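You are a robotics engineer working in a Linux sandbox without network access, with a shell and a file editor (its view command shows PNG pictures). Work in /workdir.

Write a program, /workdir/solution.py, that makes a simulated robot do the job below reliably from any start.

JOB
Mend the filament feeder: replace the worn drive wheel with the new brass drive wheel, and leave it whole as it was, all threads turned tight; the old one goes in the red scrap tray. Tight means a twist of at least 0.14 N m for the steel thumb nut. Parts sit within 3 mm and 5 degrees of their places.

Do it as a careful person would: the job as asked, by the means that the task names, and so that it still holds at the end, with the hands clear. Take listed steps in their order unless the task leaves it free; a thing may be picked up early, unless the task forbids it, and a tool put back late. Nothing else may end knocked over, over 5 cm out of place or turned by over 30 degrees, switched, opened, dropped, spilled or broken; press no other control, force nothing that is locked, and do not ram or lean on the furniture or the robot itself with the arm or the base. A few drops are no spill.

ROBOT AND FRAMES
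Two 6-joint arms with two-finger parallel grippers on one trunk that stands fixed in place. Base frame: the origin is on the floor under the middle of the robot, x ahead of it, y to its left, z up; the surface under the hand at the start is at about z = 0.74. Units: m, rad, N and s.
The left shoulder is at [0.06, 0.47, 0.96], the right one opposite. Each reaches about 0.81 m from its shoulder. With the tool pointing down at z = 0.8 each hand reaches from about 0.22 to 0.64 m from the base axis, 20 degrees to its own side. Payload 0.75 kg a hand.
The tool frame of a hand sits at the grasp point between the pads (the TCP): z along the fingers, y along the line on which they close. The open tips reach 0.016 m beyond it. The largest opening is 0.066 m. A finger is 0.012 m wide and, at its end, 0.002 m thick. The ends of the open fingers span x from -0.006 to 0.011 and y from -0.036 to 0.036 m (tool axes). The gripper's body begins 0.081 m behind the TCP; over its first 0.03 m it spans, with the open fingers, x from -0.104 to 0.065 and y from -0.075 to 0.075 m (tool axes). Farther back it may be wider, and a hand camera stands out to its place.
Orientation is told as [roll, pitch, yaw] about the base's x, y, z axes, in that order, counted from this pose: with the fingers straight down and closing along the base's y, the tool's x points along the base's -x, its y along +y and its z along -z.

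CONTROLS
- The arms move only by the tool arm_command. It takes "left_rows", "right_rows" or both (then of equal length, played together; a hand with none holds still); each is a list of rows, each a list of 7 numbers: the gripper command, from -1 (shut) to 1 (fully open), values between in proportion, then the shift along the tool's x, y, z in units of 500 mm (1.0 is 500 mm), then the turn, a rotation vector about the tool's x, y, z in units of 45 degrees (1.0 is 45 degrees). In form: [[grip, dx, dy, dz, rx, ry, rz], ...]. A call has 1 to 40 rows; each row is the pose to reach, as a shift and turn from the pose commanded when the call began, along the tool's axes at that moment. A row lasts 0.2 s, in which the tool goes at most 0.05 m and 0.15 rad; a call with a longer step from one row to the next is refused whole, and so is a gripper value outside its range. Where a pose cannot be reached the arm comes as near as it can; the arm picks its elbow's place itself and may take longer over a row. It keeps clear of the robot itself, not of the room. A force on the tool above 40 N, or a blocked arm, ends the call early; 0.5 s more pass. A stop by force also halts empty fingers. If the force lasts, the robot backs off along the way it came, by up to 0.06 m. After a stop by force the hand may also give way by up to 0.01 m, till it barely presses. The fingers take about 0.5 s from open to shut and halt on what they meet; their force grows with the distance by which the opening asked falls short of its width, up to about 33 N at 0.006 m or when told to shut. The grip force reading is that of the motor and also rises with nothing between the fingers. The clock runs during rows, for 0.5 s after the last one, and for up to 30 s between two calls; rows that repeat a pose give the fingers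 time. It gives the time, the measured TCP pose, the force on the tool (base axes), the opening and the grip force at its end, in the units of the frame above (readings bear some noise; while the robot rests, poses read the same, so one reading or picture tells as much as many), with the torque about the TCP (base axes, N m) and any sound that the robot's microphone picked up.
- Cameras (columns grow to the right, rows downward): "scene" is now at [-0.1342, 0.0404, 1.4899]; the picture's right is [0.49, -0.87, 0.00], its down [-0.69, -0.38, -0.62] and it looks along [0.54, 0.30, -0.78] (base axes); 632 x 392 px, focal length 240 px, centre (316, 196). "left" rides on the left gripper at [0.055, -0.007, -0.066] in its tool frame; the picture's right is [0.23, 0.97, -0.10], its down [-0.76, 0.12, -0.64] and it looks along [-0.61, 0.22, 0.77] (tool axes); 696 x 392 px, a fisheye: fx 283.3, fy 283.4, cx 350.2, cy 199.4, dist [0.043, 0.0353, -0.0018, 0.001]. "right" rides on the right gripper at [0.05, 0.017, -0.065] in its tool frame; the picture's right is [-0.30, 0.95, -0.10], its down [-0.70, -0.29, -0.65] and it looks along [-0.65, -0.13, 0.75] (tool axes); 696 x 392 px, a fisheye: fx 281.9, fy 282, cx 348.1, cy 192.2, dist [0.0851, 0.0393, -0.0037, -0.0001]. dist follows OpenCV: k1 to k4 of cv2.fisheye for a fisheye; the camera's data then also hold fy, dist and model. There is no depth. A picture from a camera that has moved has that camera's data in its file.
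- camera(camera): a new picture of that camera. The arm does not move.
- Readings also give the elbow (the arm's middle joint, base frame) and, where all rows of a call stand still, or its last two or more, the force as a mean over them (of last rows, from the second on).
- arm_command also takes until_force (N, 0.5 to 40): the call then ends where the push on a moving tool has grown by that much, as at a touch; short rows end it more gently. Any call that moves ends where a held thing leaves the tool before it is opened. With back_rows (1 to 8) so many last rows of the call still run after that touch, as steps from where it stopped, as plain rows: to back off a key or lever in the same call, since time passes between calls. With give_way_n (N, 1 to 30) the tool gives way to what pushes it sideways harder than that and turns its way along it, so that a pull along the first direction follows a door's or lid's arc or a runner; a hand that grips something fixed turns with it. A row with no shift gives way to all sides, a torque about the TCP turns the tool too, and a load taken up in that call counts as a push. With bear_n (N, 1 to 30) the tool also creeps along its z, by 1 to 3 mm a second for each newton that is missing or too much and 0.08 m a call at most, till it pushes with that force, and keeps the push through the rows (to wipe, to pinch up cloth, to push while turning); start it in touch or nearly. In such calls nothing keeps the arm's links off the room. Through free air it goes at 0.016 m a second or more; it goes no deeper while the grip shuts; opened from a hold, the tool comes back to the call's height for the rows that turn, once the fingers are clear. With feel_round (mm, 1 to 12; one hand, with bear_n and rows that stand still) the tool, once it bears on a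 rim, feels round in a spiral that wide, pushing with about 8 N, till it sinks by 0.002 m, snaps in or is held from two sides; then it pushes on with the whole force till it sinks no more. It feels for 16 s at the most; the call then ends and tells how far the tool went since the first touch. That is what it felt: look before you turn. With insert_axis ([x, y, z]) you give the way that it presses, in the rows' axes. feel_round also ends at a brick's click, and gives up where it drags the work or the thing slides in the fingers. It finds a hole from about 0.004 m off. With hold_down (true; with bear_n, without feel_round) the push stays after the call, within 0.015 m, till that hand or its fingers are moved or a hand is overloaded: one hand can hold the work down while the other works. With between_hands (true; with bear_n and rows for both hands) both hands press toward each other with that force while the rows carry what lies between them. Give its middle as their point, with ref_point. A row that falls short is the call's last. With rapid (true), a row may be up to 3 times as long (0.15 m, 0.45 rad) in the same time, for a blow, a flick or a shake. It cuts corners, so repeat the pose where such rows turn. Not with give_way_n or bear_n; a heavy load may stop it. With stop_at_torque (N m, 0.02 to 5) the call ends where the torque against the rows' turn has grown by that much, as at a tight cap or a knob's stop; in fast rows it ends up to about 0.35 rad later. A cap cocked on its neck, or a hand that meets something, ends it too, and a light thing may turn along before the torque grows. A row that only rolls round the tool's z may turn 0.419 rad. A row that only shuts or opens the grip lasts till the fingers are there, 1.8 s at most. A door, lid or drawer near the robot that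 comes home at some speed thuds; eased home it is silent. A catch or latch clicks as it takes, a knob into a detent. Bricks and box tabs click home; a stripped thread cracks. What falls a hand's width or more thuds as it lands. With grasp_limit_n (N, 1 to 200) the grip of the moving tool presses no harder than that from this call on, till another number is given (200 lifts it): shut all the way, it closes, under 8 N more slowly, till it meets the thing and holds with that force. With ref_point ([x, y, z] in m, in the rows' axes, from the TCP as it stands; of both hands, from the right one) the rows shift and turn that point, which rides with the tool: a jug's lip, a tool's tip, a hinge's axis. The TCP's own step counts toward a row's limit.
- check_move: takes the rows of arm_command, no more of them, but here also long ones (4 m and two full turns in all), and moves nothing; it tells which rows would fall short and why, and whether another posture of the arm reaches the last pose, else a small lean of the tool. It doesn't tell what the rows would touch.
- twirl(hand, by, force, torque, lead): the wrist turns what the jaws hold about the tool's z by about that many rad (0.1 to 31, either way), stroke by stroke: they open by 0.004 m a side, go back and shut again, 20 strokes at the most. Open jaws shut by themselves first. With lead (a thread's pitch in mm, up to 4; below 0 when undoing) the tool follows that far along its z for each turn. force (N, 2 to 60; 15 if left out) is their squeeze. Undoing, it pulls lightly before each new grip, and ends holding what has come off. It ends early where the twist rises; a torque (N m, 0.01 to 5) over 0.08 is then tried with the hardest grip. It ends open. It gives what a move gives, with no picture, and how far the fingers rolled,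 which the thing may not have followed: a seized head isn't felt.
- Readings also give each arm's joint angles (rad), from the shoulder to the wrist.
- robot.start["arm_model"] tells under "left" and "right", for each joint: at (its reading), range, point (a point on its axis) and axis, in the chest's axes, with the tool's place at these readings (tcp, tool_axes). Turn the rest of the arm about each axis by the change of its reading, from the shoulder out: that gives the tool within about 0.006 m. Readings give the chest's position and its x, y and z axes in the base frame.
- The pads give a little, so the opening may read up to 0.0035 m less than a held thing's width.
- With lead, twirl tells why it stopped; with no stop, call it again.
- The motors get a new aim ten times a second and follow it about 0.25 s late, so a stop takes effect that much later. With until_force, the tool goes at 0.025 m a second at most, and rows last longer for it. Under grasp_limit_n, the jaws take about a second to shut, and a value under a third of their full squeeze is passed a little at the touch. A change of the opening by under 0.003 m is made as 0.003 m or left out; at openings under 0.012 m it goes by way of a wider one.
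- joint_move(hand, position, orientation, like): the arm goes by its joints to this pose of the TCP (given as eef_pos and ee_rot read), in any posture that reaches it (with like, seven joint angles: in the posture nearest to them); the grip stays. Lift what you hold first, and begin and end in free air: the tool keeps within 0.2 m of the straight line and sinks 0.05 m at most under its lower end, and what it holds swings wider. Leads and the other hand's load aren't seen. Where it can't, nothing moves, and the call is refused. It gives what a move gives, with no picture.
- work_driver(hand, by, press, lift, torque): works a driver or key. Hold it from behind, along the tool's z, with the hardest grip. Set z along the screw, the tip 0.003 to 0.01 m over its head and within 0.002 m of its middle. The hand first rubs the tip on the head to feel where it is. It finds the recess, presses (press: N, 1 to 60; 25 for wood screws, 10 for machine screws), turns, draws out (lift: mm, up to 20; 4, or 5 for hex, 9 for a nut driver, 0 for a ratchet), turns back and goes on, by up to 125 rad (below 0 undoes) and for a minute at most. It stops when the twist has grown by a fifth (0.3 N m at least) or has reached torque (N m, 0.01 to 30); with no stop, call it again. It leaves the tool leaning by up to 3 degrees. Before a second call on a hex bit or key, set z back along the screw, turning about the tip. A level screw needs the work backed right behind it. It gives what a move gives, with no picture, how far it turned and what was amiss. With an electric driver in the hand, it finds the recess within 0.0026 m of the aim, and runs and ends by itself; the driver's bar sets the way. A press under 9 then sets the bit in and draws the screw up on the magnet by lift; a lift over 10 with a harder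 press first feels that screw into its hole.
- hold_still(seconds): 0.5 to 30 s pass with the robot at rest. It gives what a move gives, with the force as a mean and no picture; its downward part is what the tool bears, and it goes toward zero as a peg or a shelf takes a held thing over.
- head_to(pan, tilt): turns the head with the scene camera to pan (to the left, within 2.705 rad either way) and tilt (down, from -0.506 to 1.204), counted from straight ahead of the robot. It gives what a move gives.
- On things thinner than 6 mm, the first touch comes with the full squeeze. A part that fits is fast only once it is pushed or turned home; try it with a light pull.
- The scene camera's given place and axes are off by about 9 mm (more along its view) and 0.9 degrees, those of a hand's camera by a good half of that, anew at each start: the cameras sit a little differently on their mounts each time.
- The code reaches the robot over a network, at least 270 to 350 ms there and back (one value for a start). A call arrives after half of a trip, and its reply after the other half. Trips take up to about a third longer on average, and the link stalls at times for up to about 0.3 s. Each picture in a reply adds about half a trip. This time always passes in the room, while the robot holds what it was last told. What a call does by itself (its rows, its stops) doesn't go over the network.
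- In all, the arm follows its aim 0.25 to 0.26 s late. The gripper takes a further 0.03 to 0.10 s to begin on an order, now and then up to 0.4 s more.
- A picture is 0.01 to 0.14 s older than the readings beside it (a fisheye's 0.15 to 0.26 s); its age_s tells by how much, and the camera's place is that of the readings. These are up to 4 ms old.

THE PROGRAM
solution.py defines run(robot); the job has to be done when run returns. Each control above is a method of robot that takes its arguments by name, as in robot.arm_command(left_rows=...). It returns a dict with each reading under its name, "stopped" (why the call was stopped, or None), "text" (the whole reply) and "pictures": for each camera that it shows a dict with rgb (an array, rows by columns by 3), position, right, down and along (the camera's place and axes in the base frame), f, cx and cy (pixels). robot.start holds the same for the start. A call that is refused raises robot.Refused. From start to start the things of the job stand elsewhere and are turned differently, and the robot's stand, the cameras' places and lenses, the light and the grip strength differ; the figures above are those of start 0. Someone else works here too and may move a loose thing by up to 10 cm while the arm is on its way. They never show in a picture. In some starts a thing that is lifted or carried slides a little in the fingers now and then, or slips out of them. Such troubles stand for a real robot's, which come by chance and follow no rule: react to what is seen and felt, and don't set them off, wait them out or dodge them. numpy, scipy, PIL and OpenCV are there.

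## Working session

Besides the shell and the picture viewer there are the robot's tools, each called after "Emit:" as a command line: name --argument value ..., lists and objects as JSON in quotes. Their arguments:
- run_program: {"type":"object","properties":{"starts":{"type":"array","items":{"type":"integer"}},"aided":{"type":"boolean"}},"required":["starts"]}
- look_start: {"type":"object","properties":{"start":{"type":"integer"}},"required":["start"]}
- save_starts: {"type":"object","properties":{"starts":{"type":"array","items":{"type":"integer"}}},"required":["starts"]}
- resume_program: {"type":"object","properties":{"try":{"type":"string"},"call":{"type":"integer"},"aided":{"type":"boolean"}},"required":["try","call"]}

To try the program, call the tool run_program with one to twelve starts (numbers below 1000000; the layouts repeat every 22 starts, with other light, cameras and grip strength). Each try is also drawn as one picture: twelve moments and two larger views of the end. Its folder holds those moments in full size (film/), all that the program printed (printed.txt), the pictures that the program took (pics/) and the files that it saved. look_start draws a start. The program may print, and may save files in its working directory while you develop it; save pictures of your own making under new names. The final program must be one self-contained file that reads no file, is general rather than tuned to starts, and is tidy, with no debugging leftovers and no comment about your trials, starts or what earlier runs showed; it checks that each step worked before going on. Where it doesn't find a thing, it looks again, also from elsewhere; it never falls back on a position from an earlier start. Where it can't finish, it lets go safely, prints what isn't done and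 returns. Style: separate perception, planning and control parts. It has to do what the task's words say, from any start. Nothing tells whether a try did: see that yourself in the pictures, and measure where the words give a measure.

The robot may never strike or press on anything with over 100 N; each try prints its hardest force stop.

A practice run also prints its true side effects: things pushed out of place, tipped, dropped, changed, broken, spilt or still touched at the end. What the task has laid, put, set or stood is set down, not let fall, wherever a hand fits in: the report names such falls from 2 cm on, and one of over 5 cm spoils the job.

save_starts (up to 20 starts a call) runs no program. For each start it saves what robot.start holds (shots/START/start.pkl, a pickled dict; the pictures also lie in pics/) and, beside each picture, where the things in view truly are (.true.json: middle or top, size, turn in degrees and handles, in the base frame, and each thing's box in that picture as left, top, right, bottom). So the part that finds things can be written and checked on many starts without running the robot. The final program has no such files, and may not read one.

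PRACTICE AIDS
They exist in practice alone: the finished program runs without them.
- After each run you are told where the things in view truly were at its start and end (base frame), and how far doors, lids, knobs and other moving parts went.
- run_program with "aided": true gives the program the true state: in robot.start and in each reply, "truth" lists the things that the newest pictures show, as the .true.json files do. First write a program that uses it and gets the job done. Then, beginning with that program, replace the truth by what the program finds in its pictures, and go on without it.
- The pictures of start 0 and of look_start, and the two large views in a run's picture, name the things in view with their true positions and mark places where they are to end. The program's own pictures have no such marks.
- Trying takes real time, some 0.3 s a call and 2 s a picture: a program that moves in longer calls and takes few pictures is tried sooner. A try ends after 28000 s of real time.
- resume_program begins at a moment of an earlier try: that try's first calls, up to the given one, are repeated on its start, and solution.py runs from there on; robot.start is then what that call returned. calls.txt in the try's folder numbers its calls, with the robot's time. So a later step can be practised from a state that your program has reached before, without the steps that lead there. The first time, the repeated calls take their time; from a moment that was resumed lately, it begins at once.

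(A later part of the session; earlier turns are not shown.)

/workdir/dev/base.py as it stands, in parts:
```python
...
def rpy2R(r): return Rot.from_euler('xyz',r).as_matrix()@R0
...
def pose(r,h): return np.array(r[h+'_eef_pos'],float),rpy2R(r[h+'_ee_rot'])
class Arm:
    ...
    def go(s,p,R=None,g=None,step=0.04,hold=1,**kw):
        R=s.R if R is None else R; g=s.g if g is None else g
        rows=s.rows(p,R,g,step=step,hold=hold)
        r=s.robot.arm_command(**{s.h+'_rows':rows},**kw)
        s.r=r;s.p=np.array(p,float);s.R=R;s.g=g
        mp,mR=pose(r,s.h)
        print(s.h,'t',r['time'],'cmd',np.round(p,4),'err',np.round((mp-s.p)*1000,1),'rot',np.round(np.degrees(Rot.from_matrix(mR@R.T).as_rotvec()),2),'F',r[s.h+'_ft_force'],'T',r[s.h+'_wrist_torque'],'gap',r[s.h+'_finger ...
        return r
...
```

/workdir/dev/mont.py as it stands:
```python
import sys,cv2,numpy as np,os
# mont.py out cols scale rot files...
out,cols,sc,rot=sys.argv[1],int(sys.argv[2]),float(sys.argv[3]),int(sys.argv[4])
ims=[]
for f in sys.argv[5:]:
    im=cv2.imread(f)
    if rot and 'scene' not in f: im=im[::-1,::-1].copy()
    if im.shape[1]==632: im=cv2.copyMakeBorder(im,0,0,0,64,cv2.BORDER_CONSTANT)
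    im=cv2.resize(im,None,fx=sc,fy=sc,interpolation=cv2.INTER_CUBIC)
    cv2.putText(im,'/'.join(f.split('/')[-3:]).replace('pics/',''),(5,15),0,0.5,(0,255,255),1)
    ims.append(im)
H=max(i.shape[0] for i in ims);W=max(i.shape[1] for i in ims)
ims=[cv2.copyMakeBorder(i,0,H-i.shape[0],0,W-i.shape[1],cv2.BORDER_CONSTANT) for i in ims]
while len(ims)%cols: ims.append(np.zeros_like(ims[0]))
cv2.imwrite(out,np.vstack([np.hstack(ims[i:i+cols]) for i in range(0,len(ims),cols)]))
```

```bash
cd /workdir; cat >> dev/base.py <<'E'
class Kin:
    def __init__(s,start,h):
        m=start['arm_model'][h]; C=np.array(start['chest axes']).T; c=np.array(start['chest position'])
        s.use=[i for i,a in enumerate(m['axis']) if np.linalg.norm(a)>0.5]
        s.at=np.array(m['at'])[s.use]; s.rng=np.array(m['range'])[s.use]
        s.pt=np.array(m['point'])[s.use]@C.T+c
        ax=np.array(m['axis'])[s.use]@C.T; s.ax=ax/np.linalg.norm(ax,axis=1)[:,None]
        s.tcp=C@np.array(m['tcp'])+c; s.R=Rot.from_matrix(C@np.array(m['tool_axes']).T).as_matrix()
    def fk(s,q,jac=False):
        R=np.eye(3);t=np.zeros(3);A=[];P=[]
        for a,p,d in zip(s.ax,s.pt,q-s.at):
            A.append(R@a);P.append(R@p+t)
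            r=cv2.Rodrigues(a*d)[0]; t=R@(p-r@p)+t; R=R@r
        p=R@s.tcp+t
        if not jac: return p,R@s.R
        A=np.array(A);P=np.array(P)
        return p,R@s.R,np.vstack([np.cross(A,p-P).T,A.T])
    def ik(s,p,R,q):
        q=np.array(q,float)
        for i in range(60):
            p1,R1,J=s.fk(q,True); e=np.r_[p-p1,cv2.Rodrigues(R@R1.T)[0].ravel()]
            if np.abs(e).max()<1e-7:break
            dq=np.linalg.solve(J.T@J+1e-7*np.eye(6),J.T@e); q=q+dq*min(1,0.3/np.abs(dq).max())
        return q
E
cat > /tmp/a.py <<'E'
exec(open('dev/base.py').read())
import re
st=pickle.load(open('shots/0/start.pkl','rb'));K=Kin(st,'left')
ls=open('runs/003_start0/printed.txt').read().split('\n')
for a,b in zip(ls,ls[1:]):
    if b.startswith('      q'):
        v=[np.array([float(x) for x in re.split('[ ,]+',m.strip())]) for m in re.findall(r'\[([^\]]+)\]',a)]
        q=np.array(eval(re.findall(r'\[[^\]]+\]',b)[0]))[K.use]
        qc=K.ik(v[0],rpy2R([0,0,0]),q); qm=K.ik(v[0]+v[1]/1000,Rot.from_rotvec(np.radians(v[2])).as_matrix()@rpy2R([0,0,0]),q)
        print(v[0],'qc',np.round(qc*1000).astype(int),'qc-qm',np.round((qc-qm)*1000,1),'qm-q',np.round((qm-q)*1000,1))
E
python3 /tmp/a.py
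```

```text
[0.481 0.228 0.9  ] qc [ 521  516 1365    0 1261  520] qc-qm [ 1.8  1.   5.2  5.6 -7.1  0.1] qm-q [-0.4 -1.7  1.5 -2.2 -0.7  0.3]
[0.483 0.228 0.9  ] qc [ 519  522 1355    0 1265  518] qc-qm [-0.3  0.1 -2.6  5.6 -6.4 -2. ] qm-q [-0.4  0.1 -0.7 -2.2  0.7  0.4]
[0.485 0.228 0.9  ] qc [ 517  528 1345    0 1270  516] qc-qm [-2.1 -0.7 -4.9  4.6 -5.  -3.5] qm-q [-0.6 -0.2  0.5 -1.2  0.5 -0.2]
[0.487 0.228 0.9  ] qc [ 515  534 1334    0 1274  514] qc-qm [-4.8 -0.3 -5.9  5.6 -2.8 -6.5] qm-q [ 0.1 -1.6  1.3 -2.2 -1.5  0.8]
[0.489 0.228 0.9  ] qc [ 513  540 1324    0 1278  512] qc-qm [-5.3 -0.3 -4.4  5.6 -4.2 -6.9] qm-q [ 0.6 -0.6  0.5 -2.2 -0.8 -0.7]
[0.491 0.228 0.9  ] qc [ 511  546 1314    0 1282  510] qc-qm [-5.7  0.5 -7.2  5.6 -2.2 -9.2] qm-q [-0.  -0.4  1.9 -2.2 -1.4  1.6]
[0.493 0.228 0.9  ] qc [ 509  552 1303    0 1287  508] qc-qm [-3.9 -0.4 -2.8  4.6 -7.3 -7.1] qm-q [ 0.2 -0.3 -0.  -1.2  1.1 -1.5]
[0.491 0.228 0.9  ] qc [ 511  546 1314    0 1282  510] qc-qm [-2.3 -6.1  7.1  5.6 -9.8 -5.8] qm-q [ 0.6 -0.7  0.7 -2.2  0.2 -0.9]
[0.489 0.228 0.9  ] qc [ 513  540 1324    0 1278  512] qc-qm [ -0.3 -13.2  15.8   5.6 -11.4  -3.8] qm-q [ 0.6  0.3 -0.7 -2.2  1.4 -0.8]
[0.487 0.228 0.9  ] qc [ 515  534 1334    0 1274  514] qc-qm [  1.6 -19.1  18.5   5.3 -12.7  -0.8] qm-q [ 0.6  0.2 -2.1 -1.9  1.4 -1.9]
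[0.485 0.228 0.9  ] qc [ 517  528 1345    0 1270  516] qc-qm [  4.1 -23.6  17.8   4.8 -10.5   1.9] qm-q [ 0.1 -1.2  1.9 -1.4 -1.  -2.5]
[0.483 0.228 0.9  ] qc [ 519  522 1355    0 1265  518] qc-qm [  5.7 -27.7  17.    4.4 -10.1   2.5] qm-q [ 0.6 -2.1  0.8 -1.  -0.6 -1.1]
[0.481 0.228 0.9  ] qc [ 521  516 1365    0 1261  520] qc-qm [  6.  -27.8  18.4   4.4 -11.4   2.7] qm-q [ 0.4 -0.9  0.4 -1.   0.6  0.7]
[0.479 0.228 0.9  ] qc [ 523  510 1375    0 1257  522] qc-qm [  5.3 -28.1  15.9   5.8 -10.4   1.6] qm-q [ 0.1 -0.4  0.8 -2.4  0.5  0.9]
[0.477 0.228 0.9  ] qc [ 525  505 1384    0 1253  525] qc-qm [  6.8 -26.8  15.6   5.8 -11.5   3. ] qm-q [ 0.7 -0.5  0.9 -2.4  0.5  1.5]
[0.475 0.228 0.9  ] qc [ 528  499 1394    0 1249  527] qc-qm [  5.2 -29.7  18.3   5.8 -11.3   3.6] qm-q [ 0.3 -0.4  0.9 -0.3  0.4 -1. ]
[0.473 0.228 0.9  ] qc [ 530  493 1404    0 1245  529] qc-qm [  5.8 -24.   11.6   4.3  -8.5   4.6] qm-q [-0.2 -0.8  1.3  1.1 -1.3 -0.9]
[0.471 0.228 0.9  ] qc [ 532  487 1414    0 1241  531] qc-qm [  7.3 -26.3  16.1   4.3 -10.7   6.1] qm-q [-0.5 -1.3 -0.6  1.2  1.  -0.2]
[0.469 0.228 0.9  ] qc [ 534  482 1423    0 1237  533] qc-qm [  6.8 -27.6  17.8   4.2 -11.1   5.6] qm-q [ 0.1 -0.6 -1.8  1.2  0.6 -1.6]
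[0.471 0.228 0.9  ] qc [ 532  487 1414    0 1241  531] qc-qm [  4.7 -21.9   8.3   4.2  -7.3   3.5] qm-q [ 0.1 -0.6 -1.8  1.2  0.6 -1.6]
[0.473 0.228 0.9  ] qc [ 530  493 1404    0 1245  529] qc-qm [  1.9 -15.9  -1.8   5.6  -5.    0.3] qm-q [ 0.8 -0.9 -1.3 -0.2  0.1 -0.5]
[0.475 0.228 0.9  ] qc [ 528  499 1394    0 1249  527] qc-qm [ 0.4 -9.7 -4.1  4.6 -2.7 -1.1] qm-q [ 0.2 -1.4  0.3  0.8  0.8 -1.3]
[0.477 0.228 0.9  ] qc [ 525  505 1384    0 1253  525] qc-qm [-2.3 -5.  -6.4  5.1 -4.2 -3.9] qm-q [ 0.8 -0.4 -2.1  0.3  0.2 -0.5]
[0.479 0.228 0.9  ] qc [ 523  510 1375    0 1257  522] qc-qm [-4.2  0.6 -6.3  5.6 -3.2 -5.9] qm-q [ 0.6 -1.1  1.9 -0.1 -1.6 -0.6]
[0.479 0.23  0.9  ] qc [ 520  507 1380    0 1255  519] qc-qm [-6.  -3.9  2.4  5.6 -7.4 -7.8] qm-q [ 0.9 -2.   0.9 -0.2  0.2 -0.4]
[0.479 0.232 0.9  ] qc [ 516  504 1386    0 1252  515] qc-qm [-6.2 -8.1  7.6  5.6 -8.5 -7.9] qm-q [ 0.4 -1.1  1.3 -0.2 -1.  -0.8]
[0.479 0.234 0.9  ] qc [ 513  501 1391    0 1250  512] qc-qm [ -3.7 -10.8  13.    4.8  -8.2  -7.1] qm-q [-0.7 -1.7  1.5  0.6 -1.6 -1.2]
[0.479 0.236 0.9  ] qc [ 509  497 1397    0 1248  508] qc-qm [ -4.4 -14.2  14.9   5.7  -9.5  -8.1] qm-q [ 0.4 -1.5  1.1 -0.3 -0.5 -0.9]
[0.479 0.238 0.9  ] qc [ 505  494 1402    0 1246  504] qc-qm [ -5.1 -18.3  15.4   4.4 -12.1  -8.4] qm-q [-0.6 -0.7 -0.9  1.   0.8 -0.2]
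[0.479 0.24  0.9  ] qc [ 502  491 1408    0 1244  501] qc-qm [ -4.5 -21.   13.3   4.9  -8.6  -9. ] qm-q [ 0.2 -1.1  1.6  0.5 -0.8 -0.2]
[0.479 0.242 0.9  ] qc [ 498  488 1413    0 1241  497] qc-qm [ -5.3 -24.6  16.1   5.   -7.9  -8.8] qm-q [-0.7 -0.7  1.   0.4 -0.7 -0.1]
[0.479 0.24  0.9  ] qc [ 502  491 1408    0 1244  501] qc-qm [ -1.2 -21.5  10.6   5.   -5.4  -4.7] qm-q [-0.2 -0.6  1.2  0.4 -1.  -0.6]
[0.479 0.238 0.9  ] qc [ 505  494 1402    0 1246  504] qc-qm [  2.7 -18.9   6.1   4.   -5.3  -0.5] qm-q [-0.4 -0.1 -1.7  1.4  0.  -1.1]
[0.479 0.236 0.9  ] qc [ 509  497 1397    0 1248  508] qc-qm [  6.  -16.    1.2   4.7  -6.    2.6] qm-q [-1.   0.3 -2.2  0.7  1.  -0.5]
[0.479 0.234 0.9  ] qc [ 513  501 1391    0 1250  512] qc-qm [  6.7 -11.4  -1.6   5.7  -6.    2.9] qm-q [-0.1 -1.1  0.1 -0.3 -0.8  0.7]
[0.479 0.232 0.9  ] qc [ 516  504 1386    0 1252  515] qc-qm [ 8.  -8.1 -1.8  4.9 -6.5  4.5] qm-q [ 0.2 -1.1 -0.2  0.5  0.9 -0.3]
[0.479 0.23  0.9  ] qc [ 520  507 1380    0 1255  519] qc-qm [ 6.2 -4.6 -6.6  5.9 -3.3  2.4] qm-q [ 0.6 -1.2  0.9 -0.5  0.1  1.4]
[0.479 0.228 0.9  ] qc [ 523  510 1375    0 1257  522] qc-qm [ 7.9 -1.  -2.6  5.7 -5.3  4.3] qm-q [ 0.5 -1.6  2.3 -0.2 -1.6  1.2]
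[0.479 0.226 0.9  ] qc [ 527  514 1369    0 1259  526] qc-qm [ 6.   1.4 -5.9  5.6 -4.4  4.3] qm-q [ 1.  -0.5  2.8 -0.2 -1.1 -0.2]
[0.479 0.224 0.9  ] qc [ 531  517 1363    0 1262  530] qc-qm [ 5.6  0.1 -3.   5.6 -6.   3.9] qm-q [-0.  -0.9  1.2 -0.2 -1.1  0.7]
[0.479 0.222 0.9  ] qc [ 534  521 1357    0 1264  533] qc-qm [ 7.3  0.3 -4.4  5.6 -4.8  5.6] qm-q [-0.2 -1.6  0.7 -0.1 -1.9 -1.5]
[0.479 0.22  0.9  ] qc [ 538  524 1351    0 1267  537] qc-qm [ 6.3  0.1 -5.5  5.5 -3.6  4.6] qm-q [-0.6 -0.9  0.8 -0.1 -0.7  0.1]
[0.479 0.218 0.9  ] qc [ 541  528 1345    0 1269  540] qc-qm [ 8.6 -1.1 -5.1  4.5 -4.4  5.4] qm-q [ 0.5 -0.2 -0.5  1.   1.6  0.8]
[0.479 0.22  0.9  ] qc [ 538  524 1351    0 1267  537] qc-qm [ 5.1 -4.6  0.9  4.5 -6.9  1.9] qm-q [ 0.5 -0.2 -0.5  1.   1.6  0.8]
[0.479 0.222 0.9  ] qc [ 534  521 1357    0 1264  533] qc-qm [ 1.6 -8.1  6.8  4.5 -9.3 -1.7] qm-q [ 0.5 -0.2 -0.5  1.   1.6  0.8]
[0.479 0.224 0.9  ] qc [ 531  517 1363    0 1262  530] qc-qm [ -2.4 -10.9  11.5   5.5  -9.6  -6. ] qm-q [ 0.9 -0.9  0.6 -0.1 -0.5  1.6]
[0.479 0.226 0.9  ] qc [ 527  514 1369    0 1259  526] qc-qm [ -5.2 -15.2  16.    4.5 -11.5  -8.5] qm-q [ 0.2  0.  -0.1  1.   1.9  0.5]
[0.479 0.228 0.9  ] qc [ 523  510 1375    0 1257  522] qc-qm [ -5.6 -17.9  15.4   5.1 -10.8  -9.1] qm-q [-0.  -0.6  1.3  0.3  1.   0.5]
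[0.479 0.228 0.902] qc [ 523  508 1371    0 1263  522] qc-qm [ -3.6 -19.7  11.4   5.2  -5.1  -7.1] qm-q [-0.  -1.   1.9  0.3  0.7  0.5]
[0.479 0.228 0.904] qc [ 523  506 1368    0 1268  522] qc-qm [ -3.4 -22.5   8.7   5.3  -5.3  -6.9] qm-q [-0.2 -0.3  1.3  0.2 -0.6  0.3]
[0.479 0.228 0.906] qc [ 523  504 1365    0 1274  522] qc-qm [ -3.8 -24.1   4.7   5.6  -3.3  -7.4] qm-q [ 0.2 -0.8  1.8 -0.2 -1.   0.8]
[0.479 0.228 0.908] qc [ 523  502 1361    0 1279  522] qc-qm [ -3.2 -27.6   3.8   4.   -7.4  -6.2] qm-q [-0.4  0.5 -2.8  1.4  1.6 -0.3]
[0.479 0.228 0.91 ] qc [ 523  500 1358    0 1285  522] qc-qm [ -3.6 -26.2  -2.4   5.2  -4.4  -6.8] qm-q [-0.  -0.8 -0.1  0.2 -0.8  0.3]
[0.479 0.228 0.912] qc [ 523  498 1354    0 1290  522] qc-qm [ -3.8 -28.3  -1.3   6.   -6.2  -7.3] qm-q [ 0.2 -0.8  1.3 -0.5 -0.4  0.7]
[0.479 0.228 0.914] qc [ 523  496 1350    0 1296  522] qc-qm [ -2.9 -27.8  -0.1   4.1  -7.   -5.8] qm-q [-0.7 -0.2 -0.6  1.3  0.9 -0.7]
[0.479 0.228 0.912] qc [ 523  498 1354    0 1290  522] qc-qm [ -3.1 -26.7   5.1   4.6 -12.3  -6.2] qm-q [-0.5  0.7 -2.2  0.8  2.7 -0.4]
[0.479 0.228 0.91 ] qc [ 523  500 1358    0 1285  522] qc-qm [ -3.5 -23.6   6.3   4.2  -9.3  -6.5] qm-q [-0.1 -0.4  0.2  1.2  1.1 -0. ]
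[0.479 0.228 0.908] qc [ 523  502 1361    0 1279  522] qc-qm [ -3.  -22.3  11.4   4.1 -10.1  -6.1] qm-q [-0.6  0.3 -1.4  1.3  1.3 -0.4]
[0.479 0.228 0.906] qc [ 523  504 1365    0 1274  522] qc-qm [ -3.7 -19.2  13.    5.6  -8.4  -6.2] qm-q [ 0.1 -0.7  0.5 -0.2 -0.9 -0.3]
[0.479 0.228 0.904] qc [ 523  506 1368    0 1268  522] qc-qm [ -3.1 -17.9  17.7   4.2 -12.7  -5.2] qm-q [-0.5  0.  -0.8  1.2  1.8 -1.3]
[0.479 0.228 0.902] qc [ 523  508 1371    0 1263  522] qc-qm [ -3.3 -14.8  14.    5.3 -10.2  -4.9] qm-q [-0.3 -0.9  1.4  0.1  0.8 -1.6]
[0.479 0.228 0.9  ] qc [ 523  510 1375    0 1257  522] qc-qm [ -3.1 -11.8  14.1   4.8  -8.4  -4.6] qm-q [-0.5 -1.7  2.5  0.7 -1.5 -2. ]
[0.479 0.228 0.898] qc [ 523  513 1378    0 1252  522] qc-qm [ -3.5 -10.9  16.5   4.8 -11.6  -5. ] qm-q [-0.1 -0.4  0.4  0.7 -0.7 -1.6]
[0.479 0.228 0.896] qc [ 523  515 1381    0 1246  522] qc-qm [ -3.9  -9.2  15.3   5.3 -11.3  -5.6] qm-q [ 0.3  0.1  0.9  0.1  0.4 -1. ]
[0.479 0.228 0.894] qc [ 523  517 1384    0 1241  522] qc-qm [ -3.6  -6.9  15.2   5.2 -10.   -5.2] qm-q [ 0.   0.1  1.1  0.3 -0.3 -1.3]
[0.479 0.228 0.892] qc [ 523  519 1387    0 1235  522] qc-qm [ -3.2  -5.2  16.3   3.3 -11.7  -4.3] qm-q [-0.4  0.7 -2.9  2.2  3.  -2.3]
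[0.479 0.228 0.89 ] qc [ 523  522 1391    0 1230  522] qc-qm [ -3.2  -2.3  14.2   4.3 -10.8  -4.6] qm-q [-0.4  0.2 -0.7  1.1  1.7 -2. ]
[0.479 0.228 0.892] qc [ 523  519 1387    0 1235  522] qc-qm [-3.2 -3.9  9.9  4.3 -4.9 -4.6] qm-q [-0.4 -0.6  0.6  1.1 -0.8 -1.9]
[0.479 0.228 0.894] qc [ 523  517 1384    0 1241  522] qc-qm [-2.9 -6.8  7.3  4.6 -3.1 -4.4] qm-q [-0.7 -0.1  0.   0.8 -0.2 -2.2]
[0.479 0.228 0.896] qc [ 523  515 1381    0 1246  522] qc-qm [-3.7 -9.5  4.6  5.1 -4.8 -5.3] qm-q [ 0.1  0.4 -0.4  0.3 -0.1 -1.2]
[0.479 0.228 0.898] qc [ 523  513 1378    0 1252  522] qc-qm [ -3.1 -11.9   2.    4.6  -6.5  -4.6] qm-q [-0.5  0.6 -1.   0.8  1.1 -2. ]
[0.479 0.228 0.9  ] qc [ 523  510 1375    0 1257  522] qc-qm [ -3.6 -13.4  -2.6   4.2  -4.9  -4.7] qm-q [-0.  -0.1  0.2  1.2 -0.  -1.8]
```

```bash
cd /workdir; cat > dev/grid.py <<'E'
import sys,cv2,numpy as np
# grid.py out scale file x0 y0 x1 y1 (rotated coords); grid labels in rotated coords
out=sys.argv[1];sc=int(sys.argv[2]);f=sys.argv[3];x0,y0,x1,y1=map(int,sys.argv[4:8])
im=cv2.imread(f)[::-1,::-1]
g=float(sys.argv[8]) if len(sys.argv)>8 else 1
im=(255*(im/255.)**g).astype(np.uint8)
c=cv2.resize(im[y0:y1,x0:x1],None,fx=sc,fy=sc,interpolation=cv2.INTER_CUBIC)
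for x in range((x0+19)//20*20,x1,20):
    X=int((x-x0+.5)*sc);cv2.putText(c,str(x),(X-12,12),0,.4,(0,255,0),1)
    for y in range((y0+19)//20*20,y1,20):
        Y=int((y-y0+.5)*sc);cv2.drawMarker(c,(X,Y),(0,255,0),0,5,1)
for y in range((y0+19)//20*20,y1,20): cv2.putText(c,str(y),(0,int((y-y0+.5)*sc)+4),0,.4,(0,255,0),1)
cv2.imwrite(out,c)
E
P=runs/002_start0/pics; python3 dev/grid.py /tmp/m.png 5 $P/013_left.png 280 140 540 340 0.8;python3 dev/grid.py /tmp/m2.png 4 $P/022_left.png 200 10 570 320 0.7; cat $P/013_left.json
```

```text
{"position": [0.3678, 0.2192, 0.9796], "right": [-0.2362, 0.965, 0.114], "down": [0.765, 0.1123, 0.6342], "along": [0.5992, 0.2369, -0.7647], "f": 283.3, "cx": 350.2, "cy": 199.4, "fy": 283.4, "dist": [0.043, 0.0353, -0.0018, 0.001], "model": "fisheye", "age_s": 0.187}
```

View /tmp/m.png

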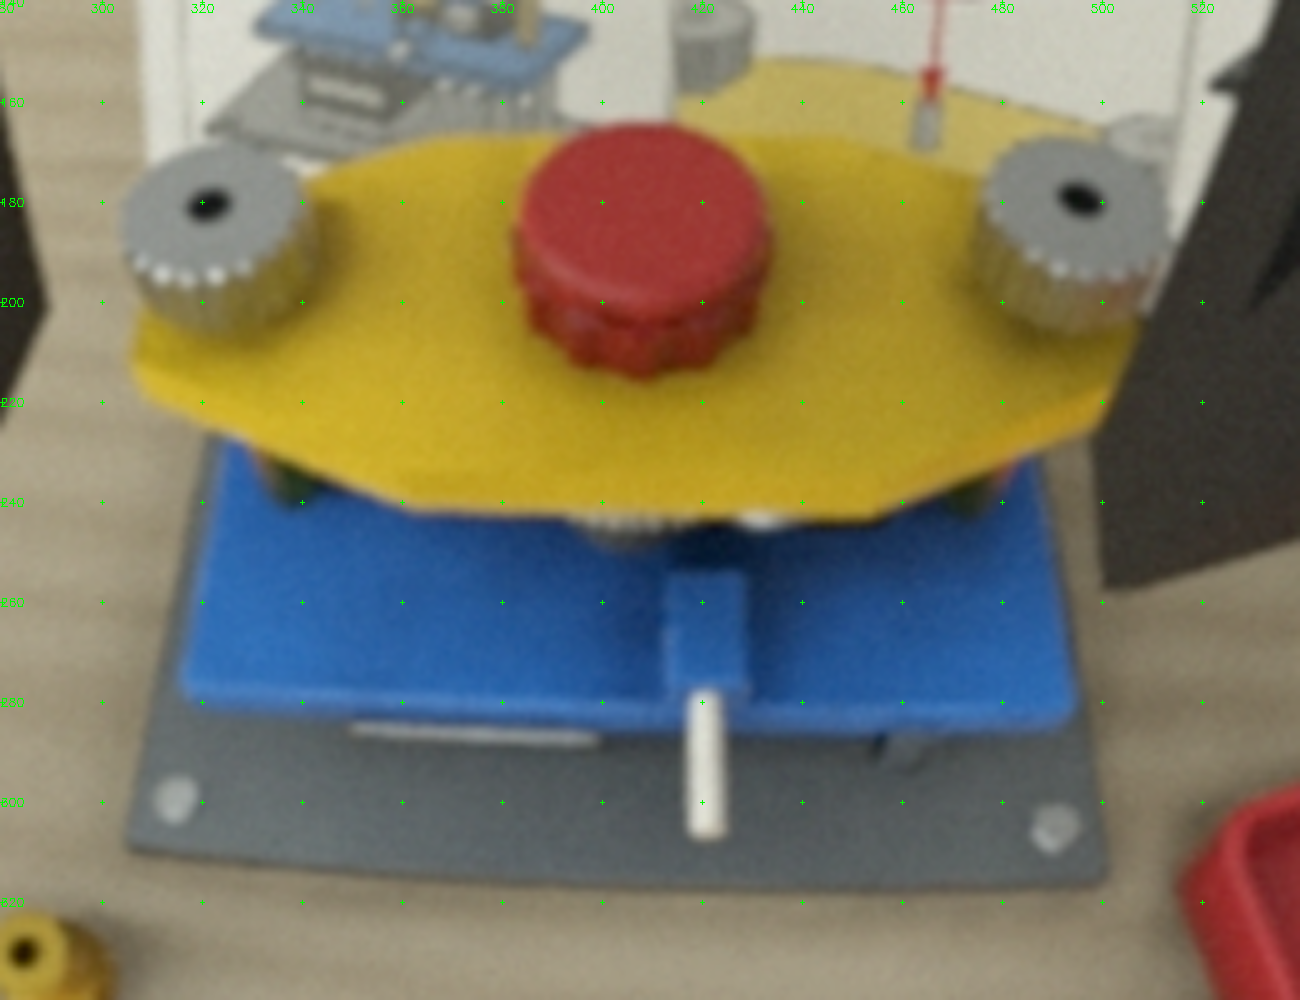

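View /tmp/m2.png

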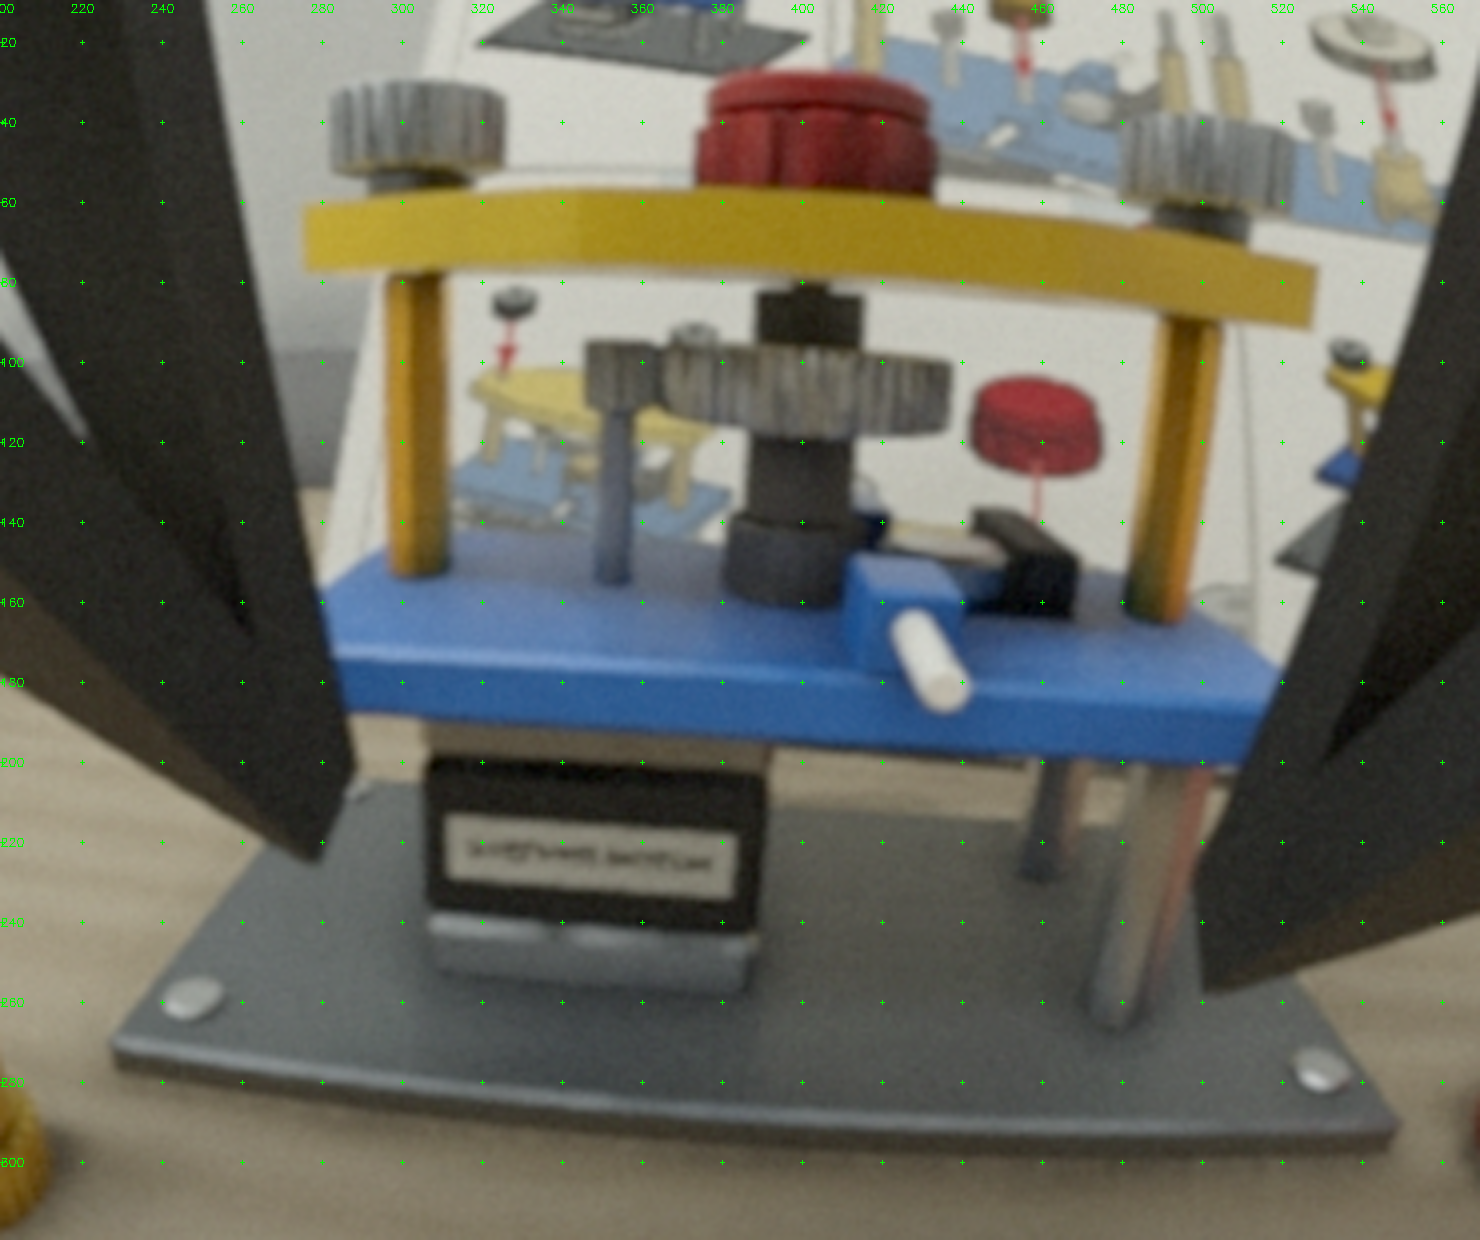

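```bash
cd /workdir; cat > dev/cam0.py <<'E'
import numpy as np, cv2, json
from scipy.spatial.transform import Rotation as Rot
from scipy.optimize import least_squares
def load(f):
    d=json.load(open(f.replace('.png','.json'))); d['rgb']=cv2.imread(f)[:,:,::-1].copy(); return d
def proj(d,X):
    r=np.hypot(X[...,0],X[...,1])+1e-12; t=np.arctan2(r,X[...,2]); k=d['dist']; t2=t*t
    td=t*(1+t2*(k[0]+t2*(k[1]+t2*(k[2]+t2*k[3]))))
    return np.stack([d['f']*td*X[...,0]/r+d['cx'],d['fy']*td*X[...,1]/r+d['cy']],-1)
def campose(d): return np.array(d['position']),Rot.from_matrix(np.array([d['right'],d['down'],d['along']]).T).as_matrix()
E
cat > /tmp/b.py <<'E'
exec(open('dev/cam0.py').read())
P='runs/002_start0/pics/'
def a(x,y): return (280+x/5-.5,140+y/5-.5)
def b(x,y): return (200+x/4-.5,10+y/4-.5)
par=dict(bu=75,bv=45,bz=4,su=68,sv=38,pu=60,pv=32,pz0=46,cu=59,cv=25,cu1=25,cv1=8,tu=10,tv=50,tz=58,piu=-21,ku0=5,ku1=15,kv0=-30,kv1=-16,kz=63)
obs=[('013',a(208,204),lambda p:(-48,0,115)),('013',a(1082,199),lambda p:(48,0,116)),('013',a(644,212),lambda p:(0,0,116)),
('013',a(175,799),lambda p:(-p['su'],-p['sv'],p['bz']+1)),('013',a(1055,828),lambda p:(p['su'],-p['sv'],p['bz']+1)),
('013',a(125,848),lambda p:(-p['bu'],-p['bv'],p['bz'])),('013',a(1110,878),lambda p:(p['bu'],-p['bv'],p['bz'])),
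('013',a(178,688),lambda p:(-p['pu'],-p['pv'],54)),('013',a(1077,712),lambda p:(p['pu'],-p['pv'],54)),
('013',a(402,508),lambda p:(-p['cu1'],-p['cv'],93)),('013',a(875,518),lambda p:(p['cu1'],-p['cv'],93)),
('013',a(440,135),lambda p:(-p['cu1'],p['cv'],101)),('013',a(850,135),lambda p:(p['cu1'],p['cv'],101)),
('013',a(128,362),lambda p:(-p['cu'],-p['cv1'],101)),('013',a(706,825),lambda p:(p['tu'],-p['tv'],p['tz'])),
('013',a(668,570),lambda p:(p['ku0'],p['kv1'],p['kz'])),('013',a(745,572),lambda p:(p['ku1'],p['kv1'],p['kz'])),('013',a(663,685),lambda p:(p['ku0'],p['kv0'],p['kz'])),('013',a(750,688),lambda p:(p['ku1'],p['kv0'],p['kz'])),
('022',b(865,570),lambda p:(p['ku0'],p['kv0'],p['kz'])),('022',b(962,582),lambda p:(p['ku1'],p['kv0'],p['kz'])),
('022',b(193,996),lambda p:(-p['su'],-p['sv'],p['bz']+1)),('022',b(1322,1068),lambda p:(p['su'],-p['sv'],p['bz']+1)),
('022',b(110,1043),lambda p:(-p['bu'],-p['bv'],p['bz'])),('022',b(1400,1125),lambda p:(p['bu'],-p['bv'],p['bz'])),
('022',b(113,1066),lambda p:(-p['bu'],-p['bv'],0)),('022',b(1392,1148),lambda p:(p['bu'],-p['bv'],0)),
('022',b(362,783),lambda p:(-p['bu'],p['bv'],p['bz'])),('022',b(415,535),lambda p:(-p['pu'],p['pv'],54)),
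('022',b(302,207),lambda p:(-p['cu'],-p['cv1'],101)),('022',b(306,271),lambda p:(-p['cu'],-p['cv1'],93)),
('022',b(1319,267),lambda p:(p['cu'],-p['cv1'],101)),('022',b(1312,330),lambda p:(p['cu'],-p['cv1'],93)),
('022',b(582,188),lambda p:(-p['cu1'],-p['cv'],101)),('022',b(582,264),lambda p:(-p['cu1'],-p['cv'],93)),
('022',b(419,566),lambda p:(-48,0,54)),('022',b(1158,612),lambda p:(48,0,54)),('022',b(613,578),lambda p:(p['piu'],0,54)),('022',b(944,689),lambda p:(p['tu'],-p['tv'],p['tz'])),
]
D={k:load(P+k+'_left.png') for k in ['013','022']}
Rf=Rot.from_euler('z',-83.3,degrees=True).as_matrix(); tf=np.array([479.4,227.7,740])
keys=list(par)
def res(x):
    p=dict(zip(keys,x[12:]));o=[]
    for k,uv,f in obs:
        i=list(D).index(k); c,R=campose(D[k]); c=c*1000+x[6*i:6*i+3]; R=Rot.from_rotvec(x[6*i+3:6*i+6]/100).as_matrix()@R
        o+=list(proj(D[k],(Rf@np.array(f(p))+tf-c)@R)-[695-uv[0],391-uv[1]])
    return np.r_[o,(x[12:]-list(par.values()))*.01]
s=least_squares(res,np.r_[np.zeros(12),list(par.values())])
print(np.round(s.fun[:2*len(obs)].reshape(-1,2),1).T);print(dict(zip(keys,np.round(s.x[12:],1).tolist())));x=s.x[:12].reshape(2,6);print(x[:,:3],np.degrees(x[:,3:]/100))
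E
python3 /tmp/b.py
```

```text
[[-0.6 -0.4 -0.4 -0.6 -0.4 -1.1  1.8 -0.6  0.  -1.1  0.1  0.8  1.6  2.4
  -0.9  0.1 -0.2 -0.8  0.2  0.5 -0.1 -0.9 -1.1 -1.5 -1.2 -2.2 -0.2  5.9
   0.5 -1.2 -0.3  0.2  0.1  0.5  0.9 -3.1  3.1  0.   0.5]
 [-0.8 -1.3  1.9  0.9  0.4 -0.2 -1.9  0.2 -0.2  0.3  0.6  0.3  0.2 -0.3
  -0.2 -0.1  0.1 -0.2  0.1 -0.6  0.7 -0.2 -1.1  1.  -0.4 -0.4 -1.8  0.9
   1.4 -0.  -0.4  1.2  0.2  0.8  0.8 -1.2 -0.6 -0.2  0. ]]
{'bu': 78.6, 'bv': 43.8, 'bz': 4.4, 'su': 71.9, 'sv': 33.7, 'pu': 59.7, 'pv': 32.9, 'pz0': 46.0, 'cu': 60.4, 'cv': 24.7, 'cu1': 25.7, 'cv1': 11.8, 'tu': 10.7, 'tv': 48.6, 'tz': 55.9, 'piu': -23.5, 'ku0': 4.7, 'ku1': 14.9, 'kv0': -32.8, 'kv1': -16.6, 'kz': 62.9}
[[11.22667078  1.87958793 -9.07084066]
 [ 7.87231323 -2.3674155  -9.58882849]] [[ 1.61255067  0.6733027   0.2088381 ]
 [ 0.65866997 -2.35923511 -0.52113679]]
```

```bash
cd /workdir; python3 dev/mont.py /tmp/m.png 4 0.7 1 $(for s in 1 2 3 4 5 6 7 8 9 10 11 12 13 14 15 16 17 18 19 0; do echo shots/$s/pics/000_left.png; done); cat > /tmp/c.py <<'E'
exec(open('dev/base.py').read())
exec(open('dev/cam0.py').read())
np.set_printoptions(suppress=True,linewidth=200)
for s in range(20):
    st=pickle.load(open(f'shots/{s}/start.pkl','rb'))
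    o=[]
    for h in ['left','right']:
        d=st['pictures'][h];p,R=pose(st,h);c,Rc=campose(d)
        o.append(f"{np.round(R.T@(c-p)*1000,1)} along {np.round(R.T@Rc[:,2],2)} right {np.round(R.T@Rc[:,0],2)} f {d['f']} gap {st[h+'_finger_gap']}")
    print(s,*o)
E
python3 /tmp/c.py
```

```text
0 [ 55.4  -7.2 -65.5] along [-0.6   0.22  0.77] right [ 0.23  0.97 -0.1 ] f 283.3 gap 0.066 [ 50.8  16.9 -65.6] along [-0.65 -0.13  0.75] right [-0.3   0.95 -0.1 ] f 281.9 gap 0.066
1 [ 52.1 -12.8 -63.9] along [-0.64  0.16  0.75] right [0.32 0.95 0.06] f 285.5 gap 0.066 [ 46.1  10.  -65.5] along [-0.58 -0.18  0.8 ] right [-0.28  0.96  0.01] f 323.1 gap 0.066
2 [ 49.4 -13.6 -64.5] along [-0.63  0.21  0.75] right [ 0.22  0.97 -0.09] f 295.1 gap 0.066 [ 51.4   9.1 -70.1] along [-0.55 -0.21  0.81] right [-0.22  0.97  0.1 ] f 285.9 gap 0.066
3 [ 49.6 -14.1 -65.3] along [-0.59  0.09  0.8 ] right [0.17 0.98 0.01] f 278.9 gap 0.0659 [ 52.2  10.4 -68.4] along [-0.53 -0.13  0.84] right [-0.24  0.97 -0.01] f 322.1 gap 0.0659
4 [ 44.9 -15.8 -65. ] along [-0.62  0.22  0.75] right [ 0.21  0.97 -0.11] f 331.1 gap 0.0659 [ 49.   14.  -67.5] along [-0.54 -0.15  0.83] right [-0.32  0.95 -0.04] f 307.1 gap 0.0659
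5 [ 46.8 -10.1 -63.5] along [-0.62  0.22  0.75] right [ 0.26  0.96 -0.07] f 315.0 gap 0.066 [ 47.9  14.6 -69.2] along [-0.65 -0.14  0.75] right [-0.24  0.97 -0.02] f 287.1 gap 0.066
6 [ 53.1 -13.9 -63.9] along [-0.59  0.17  0.79] right [0.34 0.94 0.05] f 320.2 gap 0.066 [ 53.7  12.4 -64.8] along [-0.56 -0.08  0.82] right [-0.21  0.98 -0.05] f 285.1 gap 0.066
7 [ 54.4  -9.3 -68.6] along [-0.64  0.13  0.76] right [0.2  0.98 0.  ] f 320.3 gap 0.066 [ 46.2  16.7 -65. ] along [-0.61 -0.21  0.76] right [-0.29  0.96  0.03] f 318.9 gap 0.066
8 [ 45.2 -12.7 -64.7] along [-0.64  0.15  0.75] right [ 0.21  0.98 -0.01] f 284.9 gap 0.0659 [ 55.   10.7 -68.9] along [-0.64 -0.12  0.76] right [-0.25  0.97 -0.05] f 292.7 gap 0.0659
9 [ 50.6 -17.4 -69.1] along [-0.6   0.09  0.8 ] right [0.22 0.97 0.05] f 279.6 gap 0.066 [ 48.   11.  -64.4] along [-0.55 -0.11  0.83] right [-0.28  0.96 -0.06] f 274.5 gap 0.066
10 [ 57.3  -8.1 -67.9] along [-0.62  0.17  0.76] right [ 0.25  0.97 -0.01] f 304.4 gap 0.066 [ 47.9  16.2 -67.7] along [-0.64 -0.14  0.75] right [-0.31  0.95 -0.08] f 296.7 gap 0.066
11 [ 54.1 -20.8 -68.7] along [-0.59  0.13  0.8 ] right [0.24 0.97 0.03] f 288.9 gap 0.066 [ 55.9   9.5 -67.2] along [-0.51 -0.17  0.84] right [-0.22  0.97  0.07] f 287.9 gap 0.066
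12 [ 50.8 -19.4 -67.8] along [-0.59  0.09  0.8 ] right [0.27 0.96 0.09] f 280.4 gap 0.066 [ 52.4  16.1 -65.5] along [-0.57 -0.09  0.82] right [-0.3   0.95 -0.1 ] f 300.8 gap 0.066
13 [ 53.3  -9.3 -66.5] along [-0.61  0.1   0.78] right [0.17 0.99 0.01] f 320.6 gap 0.066 [ 50.1  11.3 -63.9] along [-0.53 -0.1   0.84] right [-0.18  0.98  0.  ] f 278.9 gap 0.066
14 [ 50.1 -20.2 -68.9] along [-0.61  0.09  0.79] right [0.27 0.96 0.09] f 287.8 gap 0.0661 [ 50.1  11.4 -64.2] along [-0.64 -0.11  0.76] right [-0.21  0.98 -0.04] f 293.7 gap 0.0661
15 [ 51.  -13.9 -63.3] along [-0.62  0.22  0.75] right [ 0.29  0.96 -0.04] f 296.2 gap 0.066 [ 55.4  13.  -67. ] along [-0.53 -0.18  0.83] right [-0.35  0.94 -0.02] f 286.2 gap 0.066
16 [ 50.7 -17.8 -65.3] along [-0.56  0.19  0.81] right [0.32 0.95 0.  ] f 321.0 gap 0.066 [ 51.9  15.4 -66.1] along [-0.59 -0.09  0.8 ] right [-0.21  0.98 -0.04] f 316.8 gap 0.066
17 [ 54.6 -16.6 -65.5] along [-0.53  0.09  0.84] right [0.29 0.95 0.08] f 298.4 gap 0.0659 [ 48.   17.9 -65.5] along [-0.62 -0.21  0.75] right [-0.23  0.97  0.09] f 301.7 gap 0.0659
18 [ 55.8 -13.9 -68.4] along [-0.61  0.22  0.76] right [ 0.29  0.96 -0.04] f 288.0 gap 0.066 [ 51.9  10.5 -66.1] along [-0.57 -0.12  0.81] right [-0.19  0.98  0.01] f 309.2 gap 0.066
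19 [ 48.7  -7.5 -65.7] along [-0.6   0.12  0.79] right [0.31 0.95 0.09] f 298.5 gap 0.0661 [ 53.3  10.8 -67.8] along [-0.59 -0.19  0.79] right [-0.31  0.95 -0.  ] f 298.6 gap 0.0661
```

View /tmp/m.png

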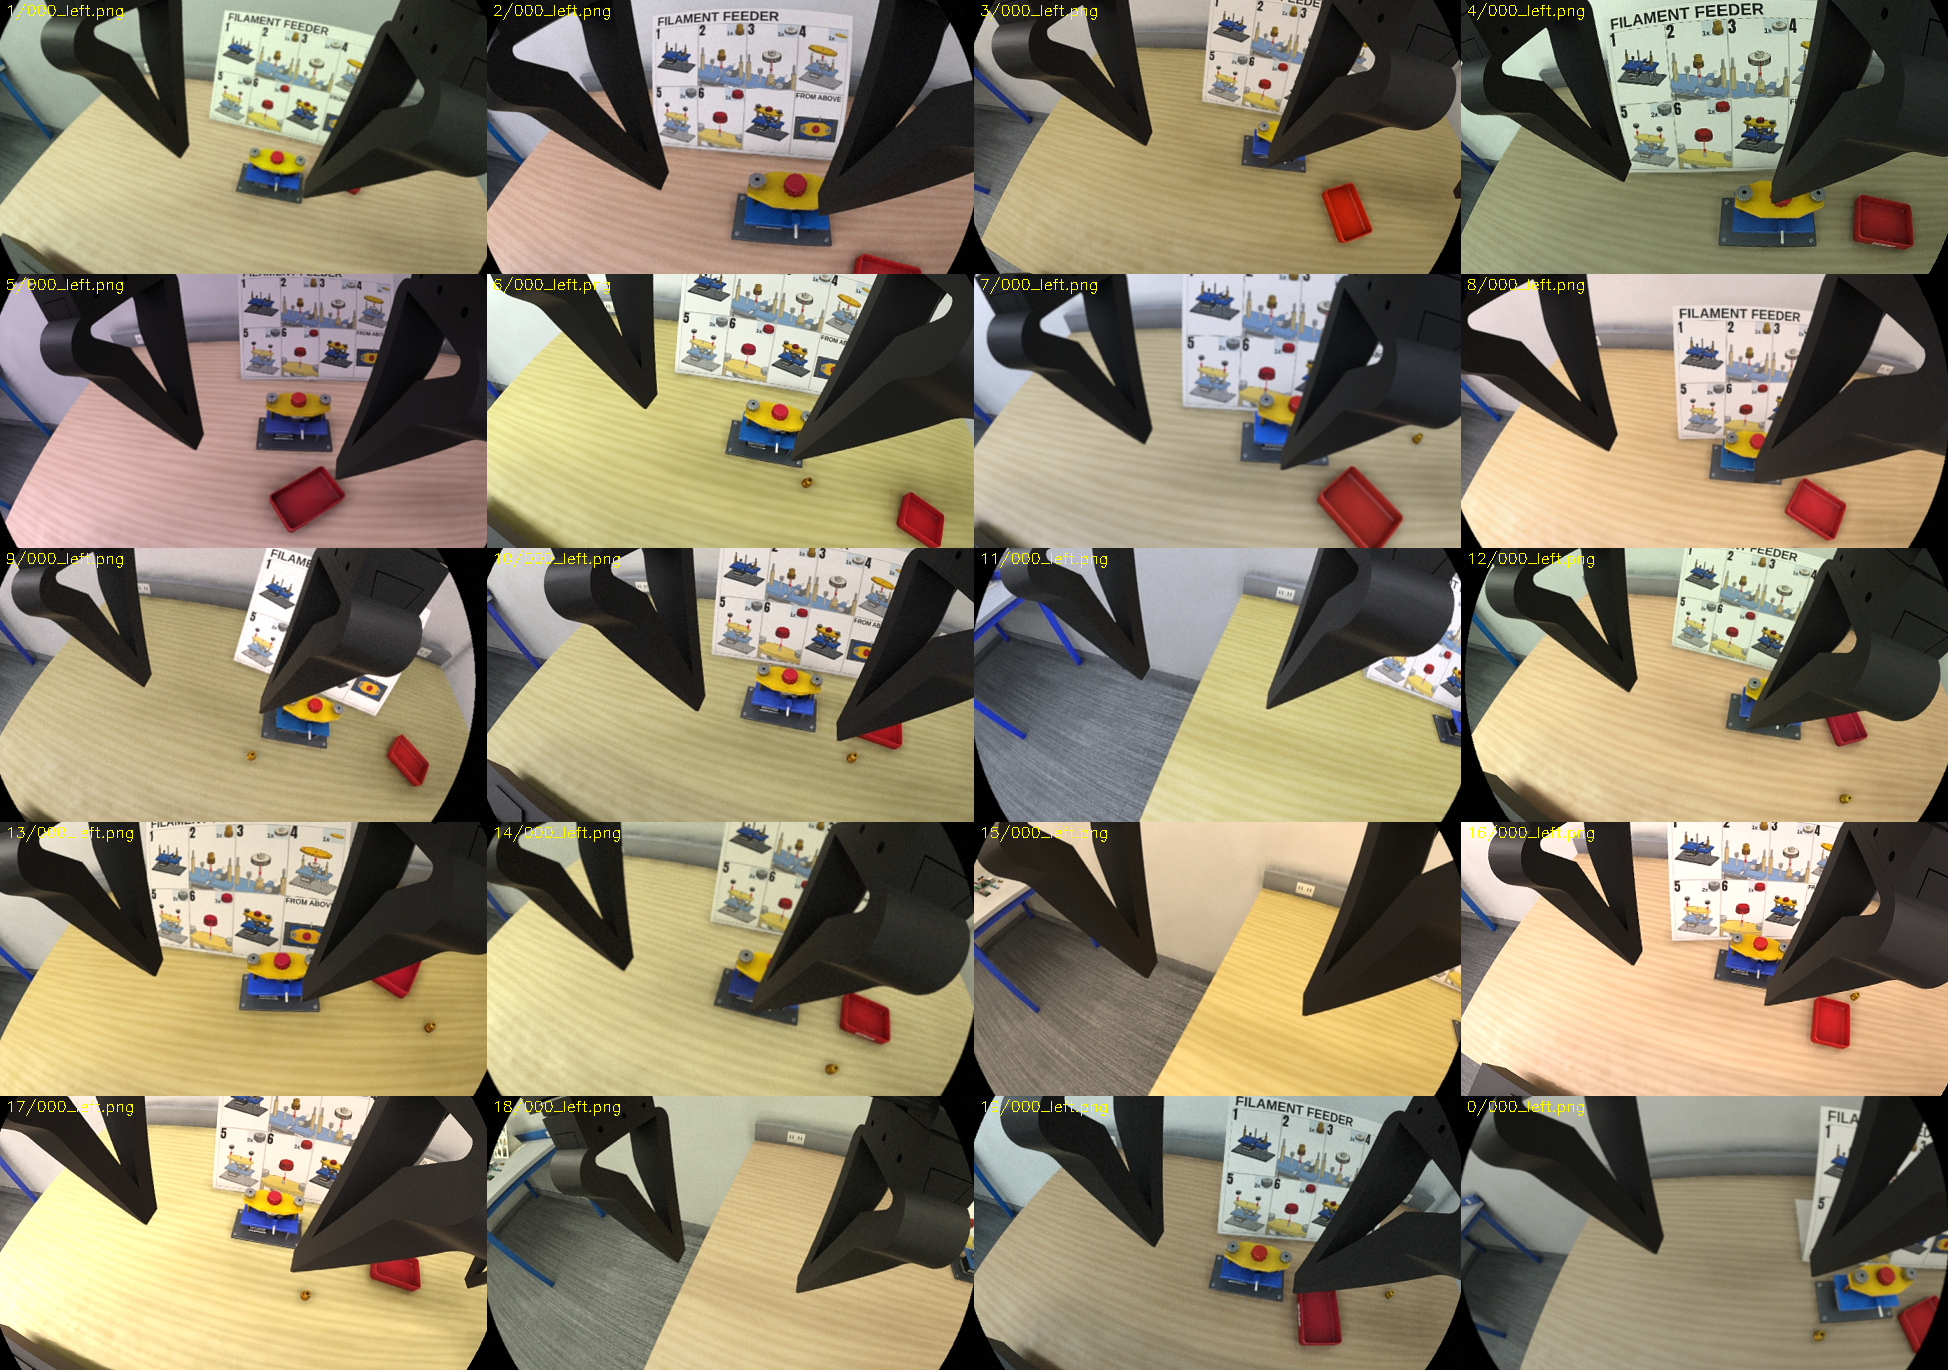

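```bash
cd /workdir; cat > dev/e3.py <<'E'
def run(robot):
    out=[]
    for h,sg in (('right',-1),('left',1)):
        A=Arm(robot,h)
        A.go([0.36,sg*0.33,1.02],rpy2R([0,0,0]))
        A.go([0.38,sg*0.36 if sg>0 else -0.25,0.92],rpy2R([0,0.35,0]))
        for g in (1,0.3,-0.4,-1):
            r=A.go(A.p,g=g,hold=4)
            pic=robot.camera(camera=h)['pictures'][h]
            out.append((h,g,{k:v for k,v in r.items() if k not in('pictures',)},pic))
    pickle.dump(out,open('fingers.pkl','wb'))
E
cat dev/base.py dev/e3.py > solution.py
```

```text
(no output)
```

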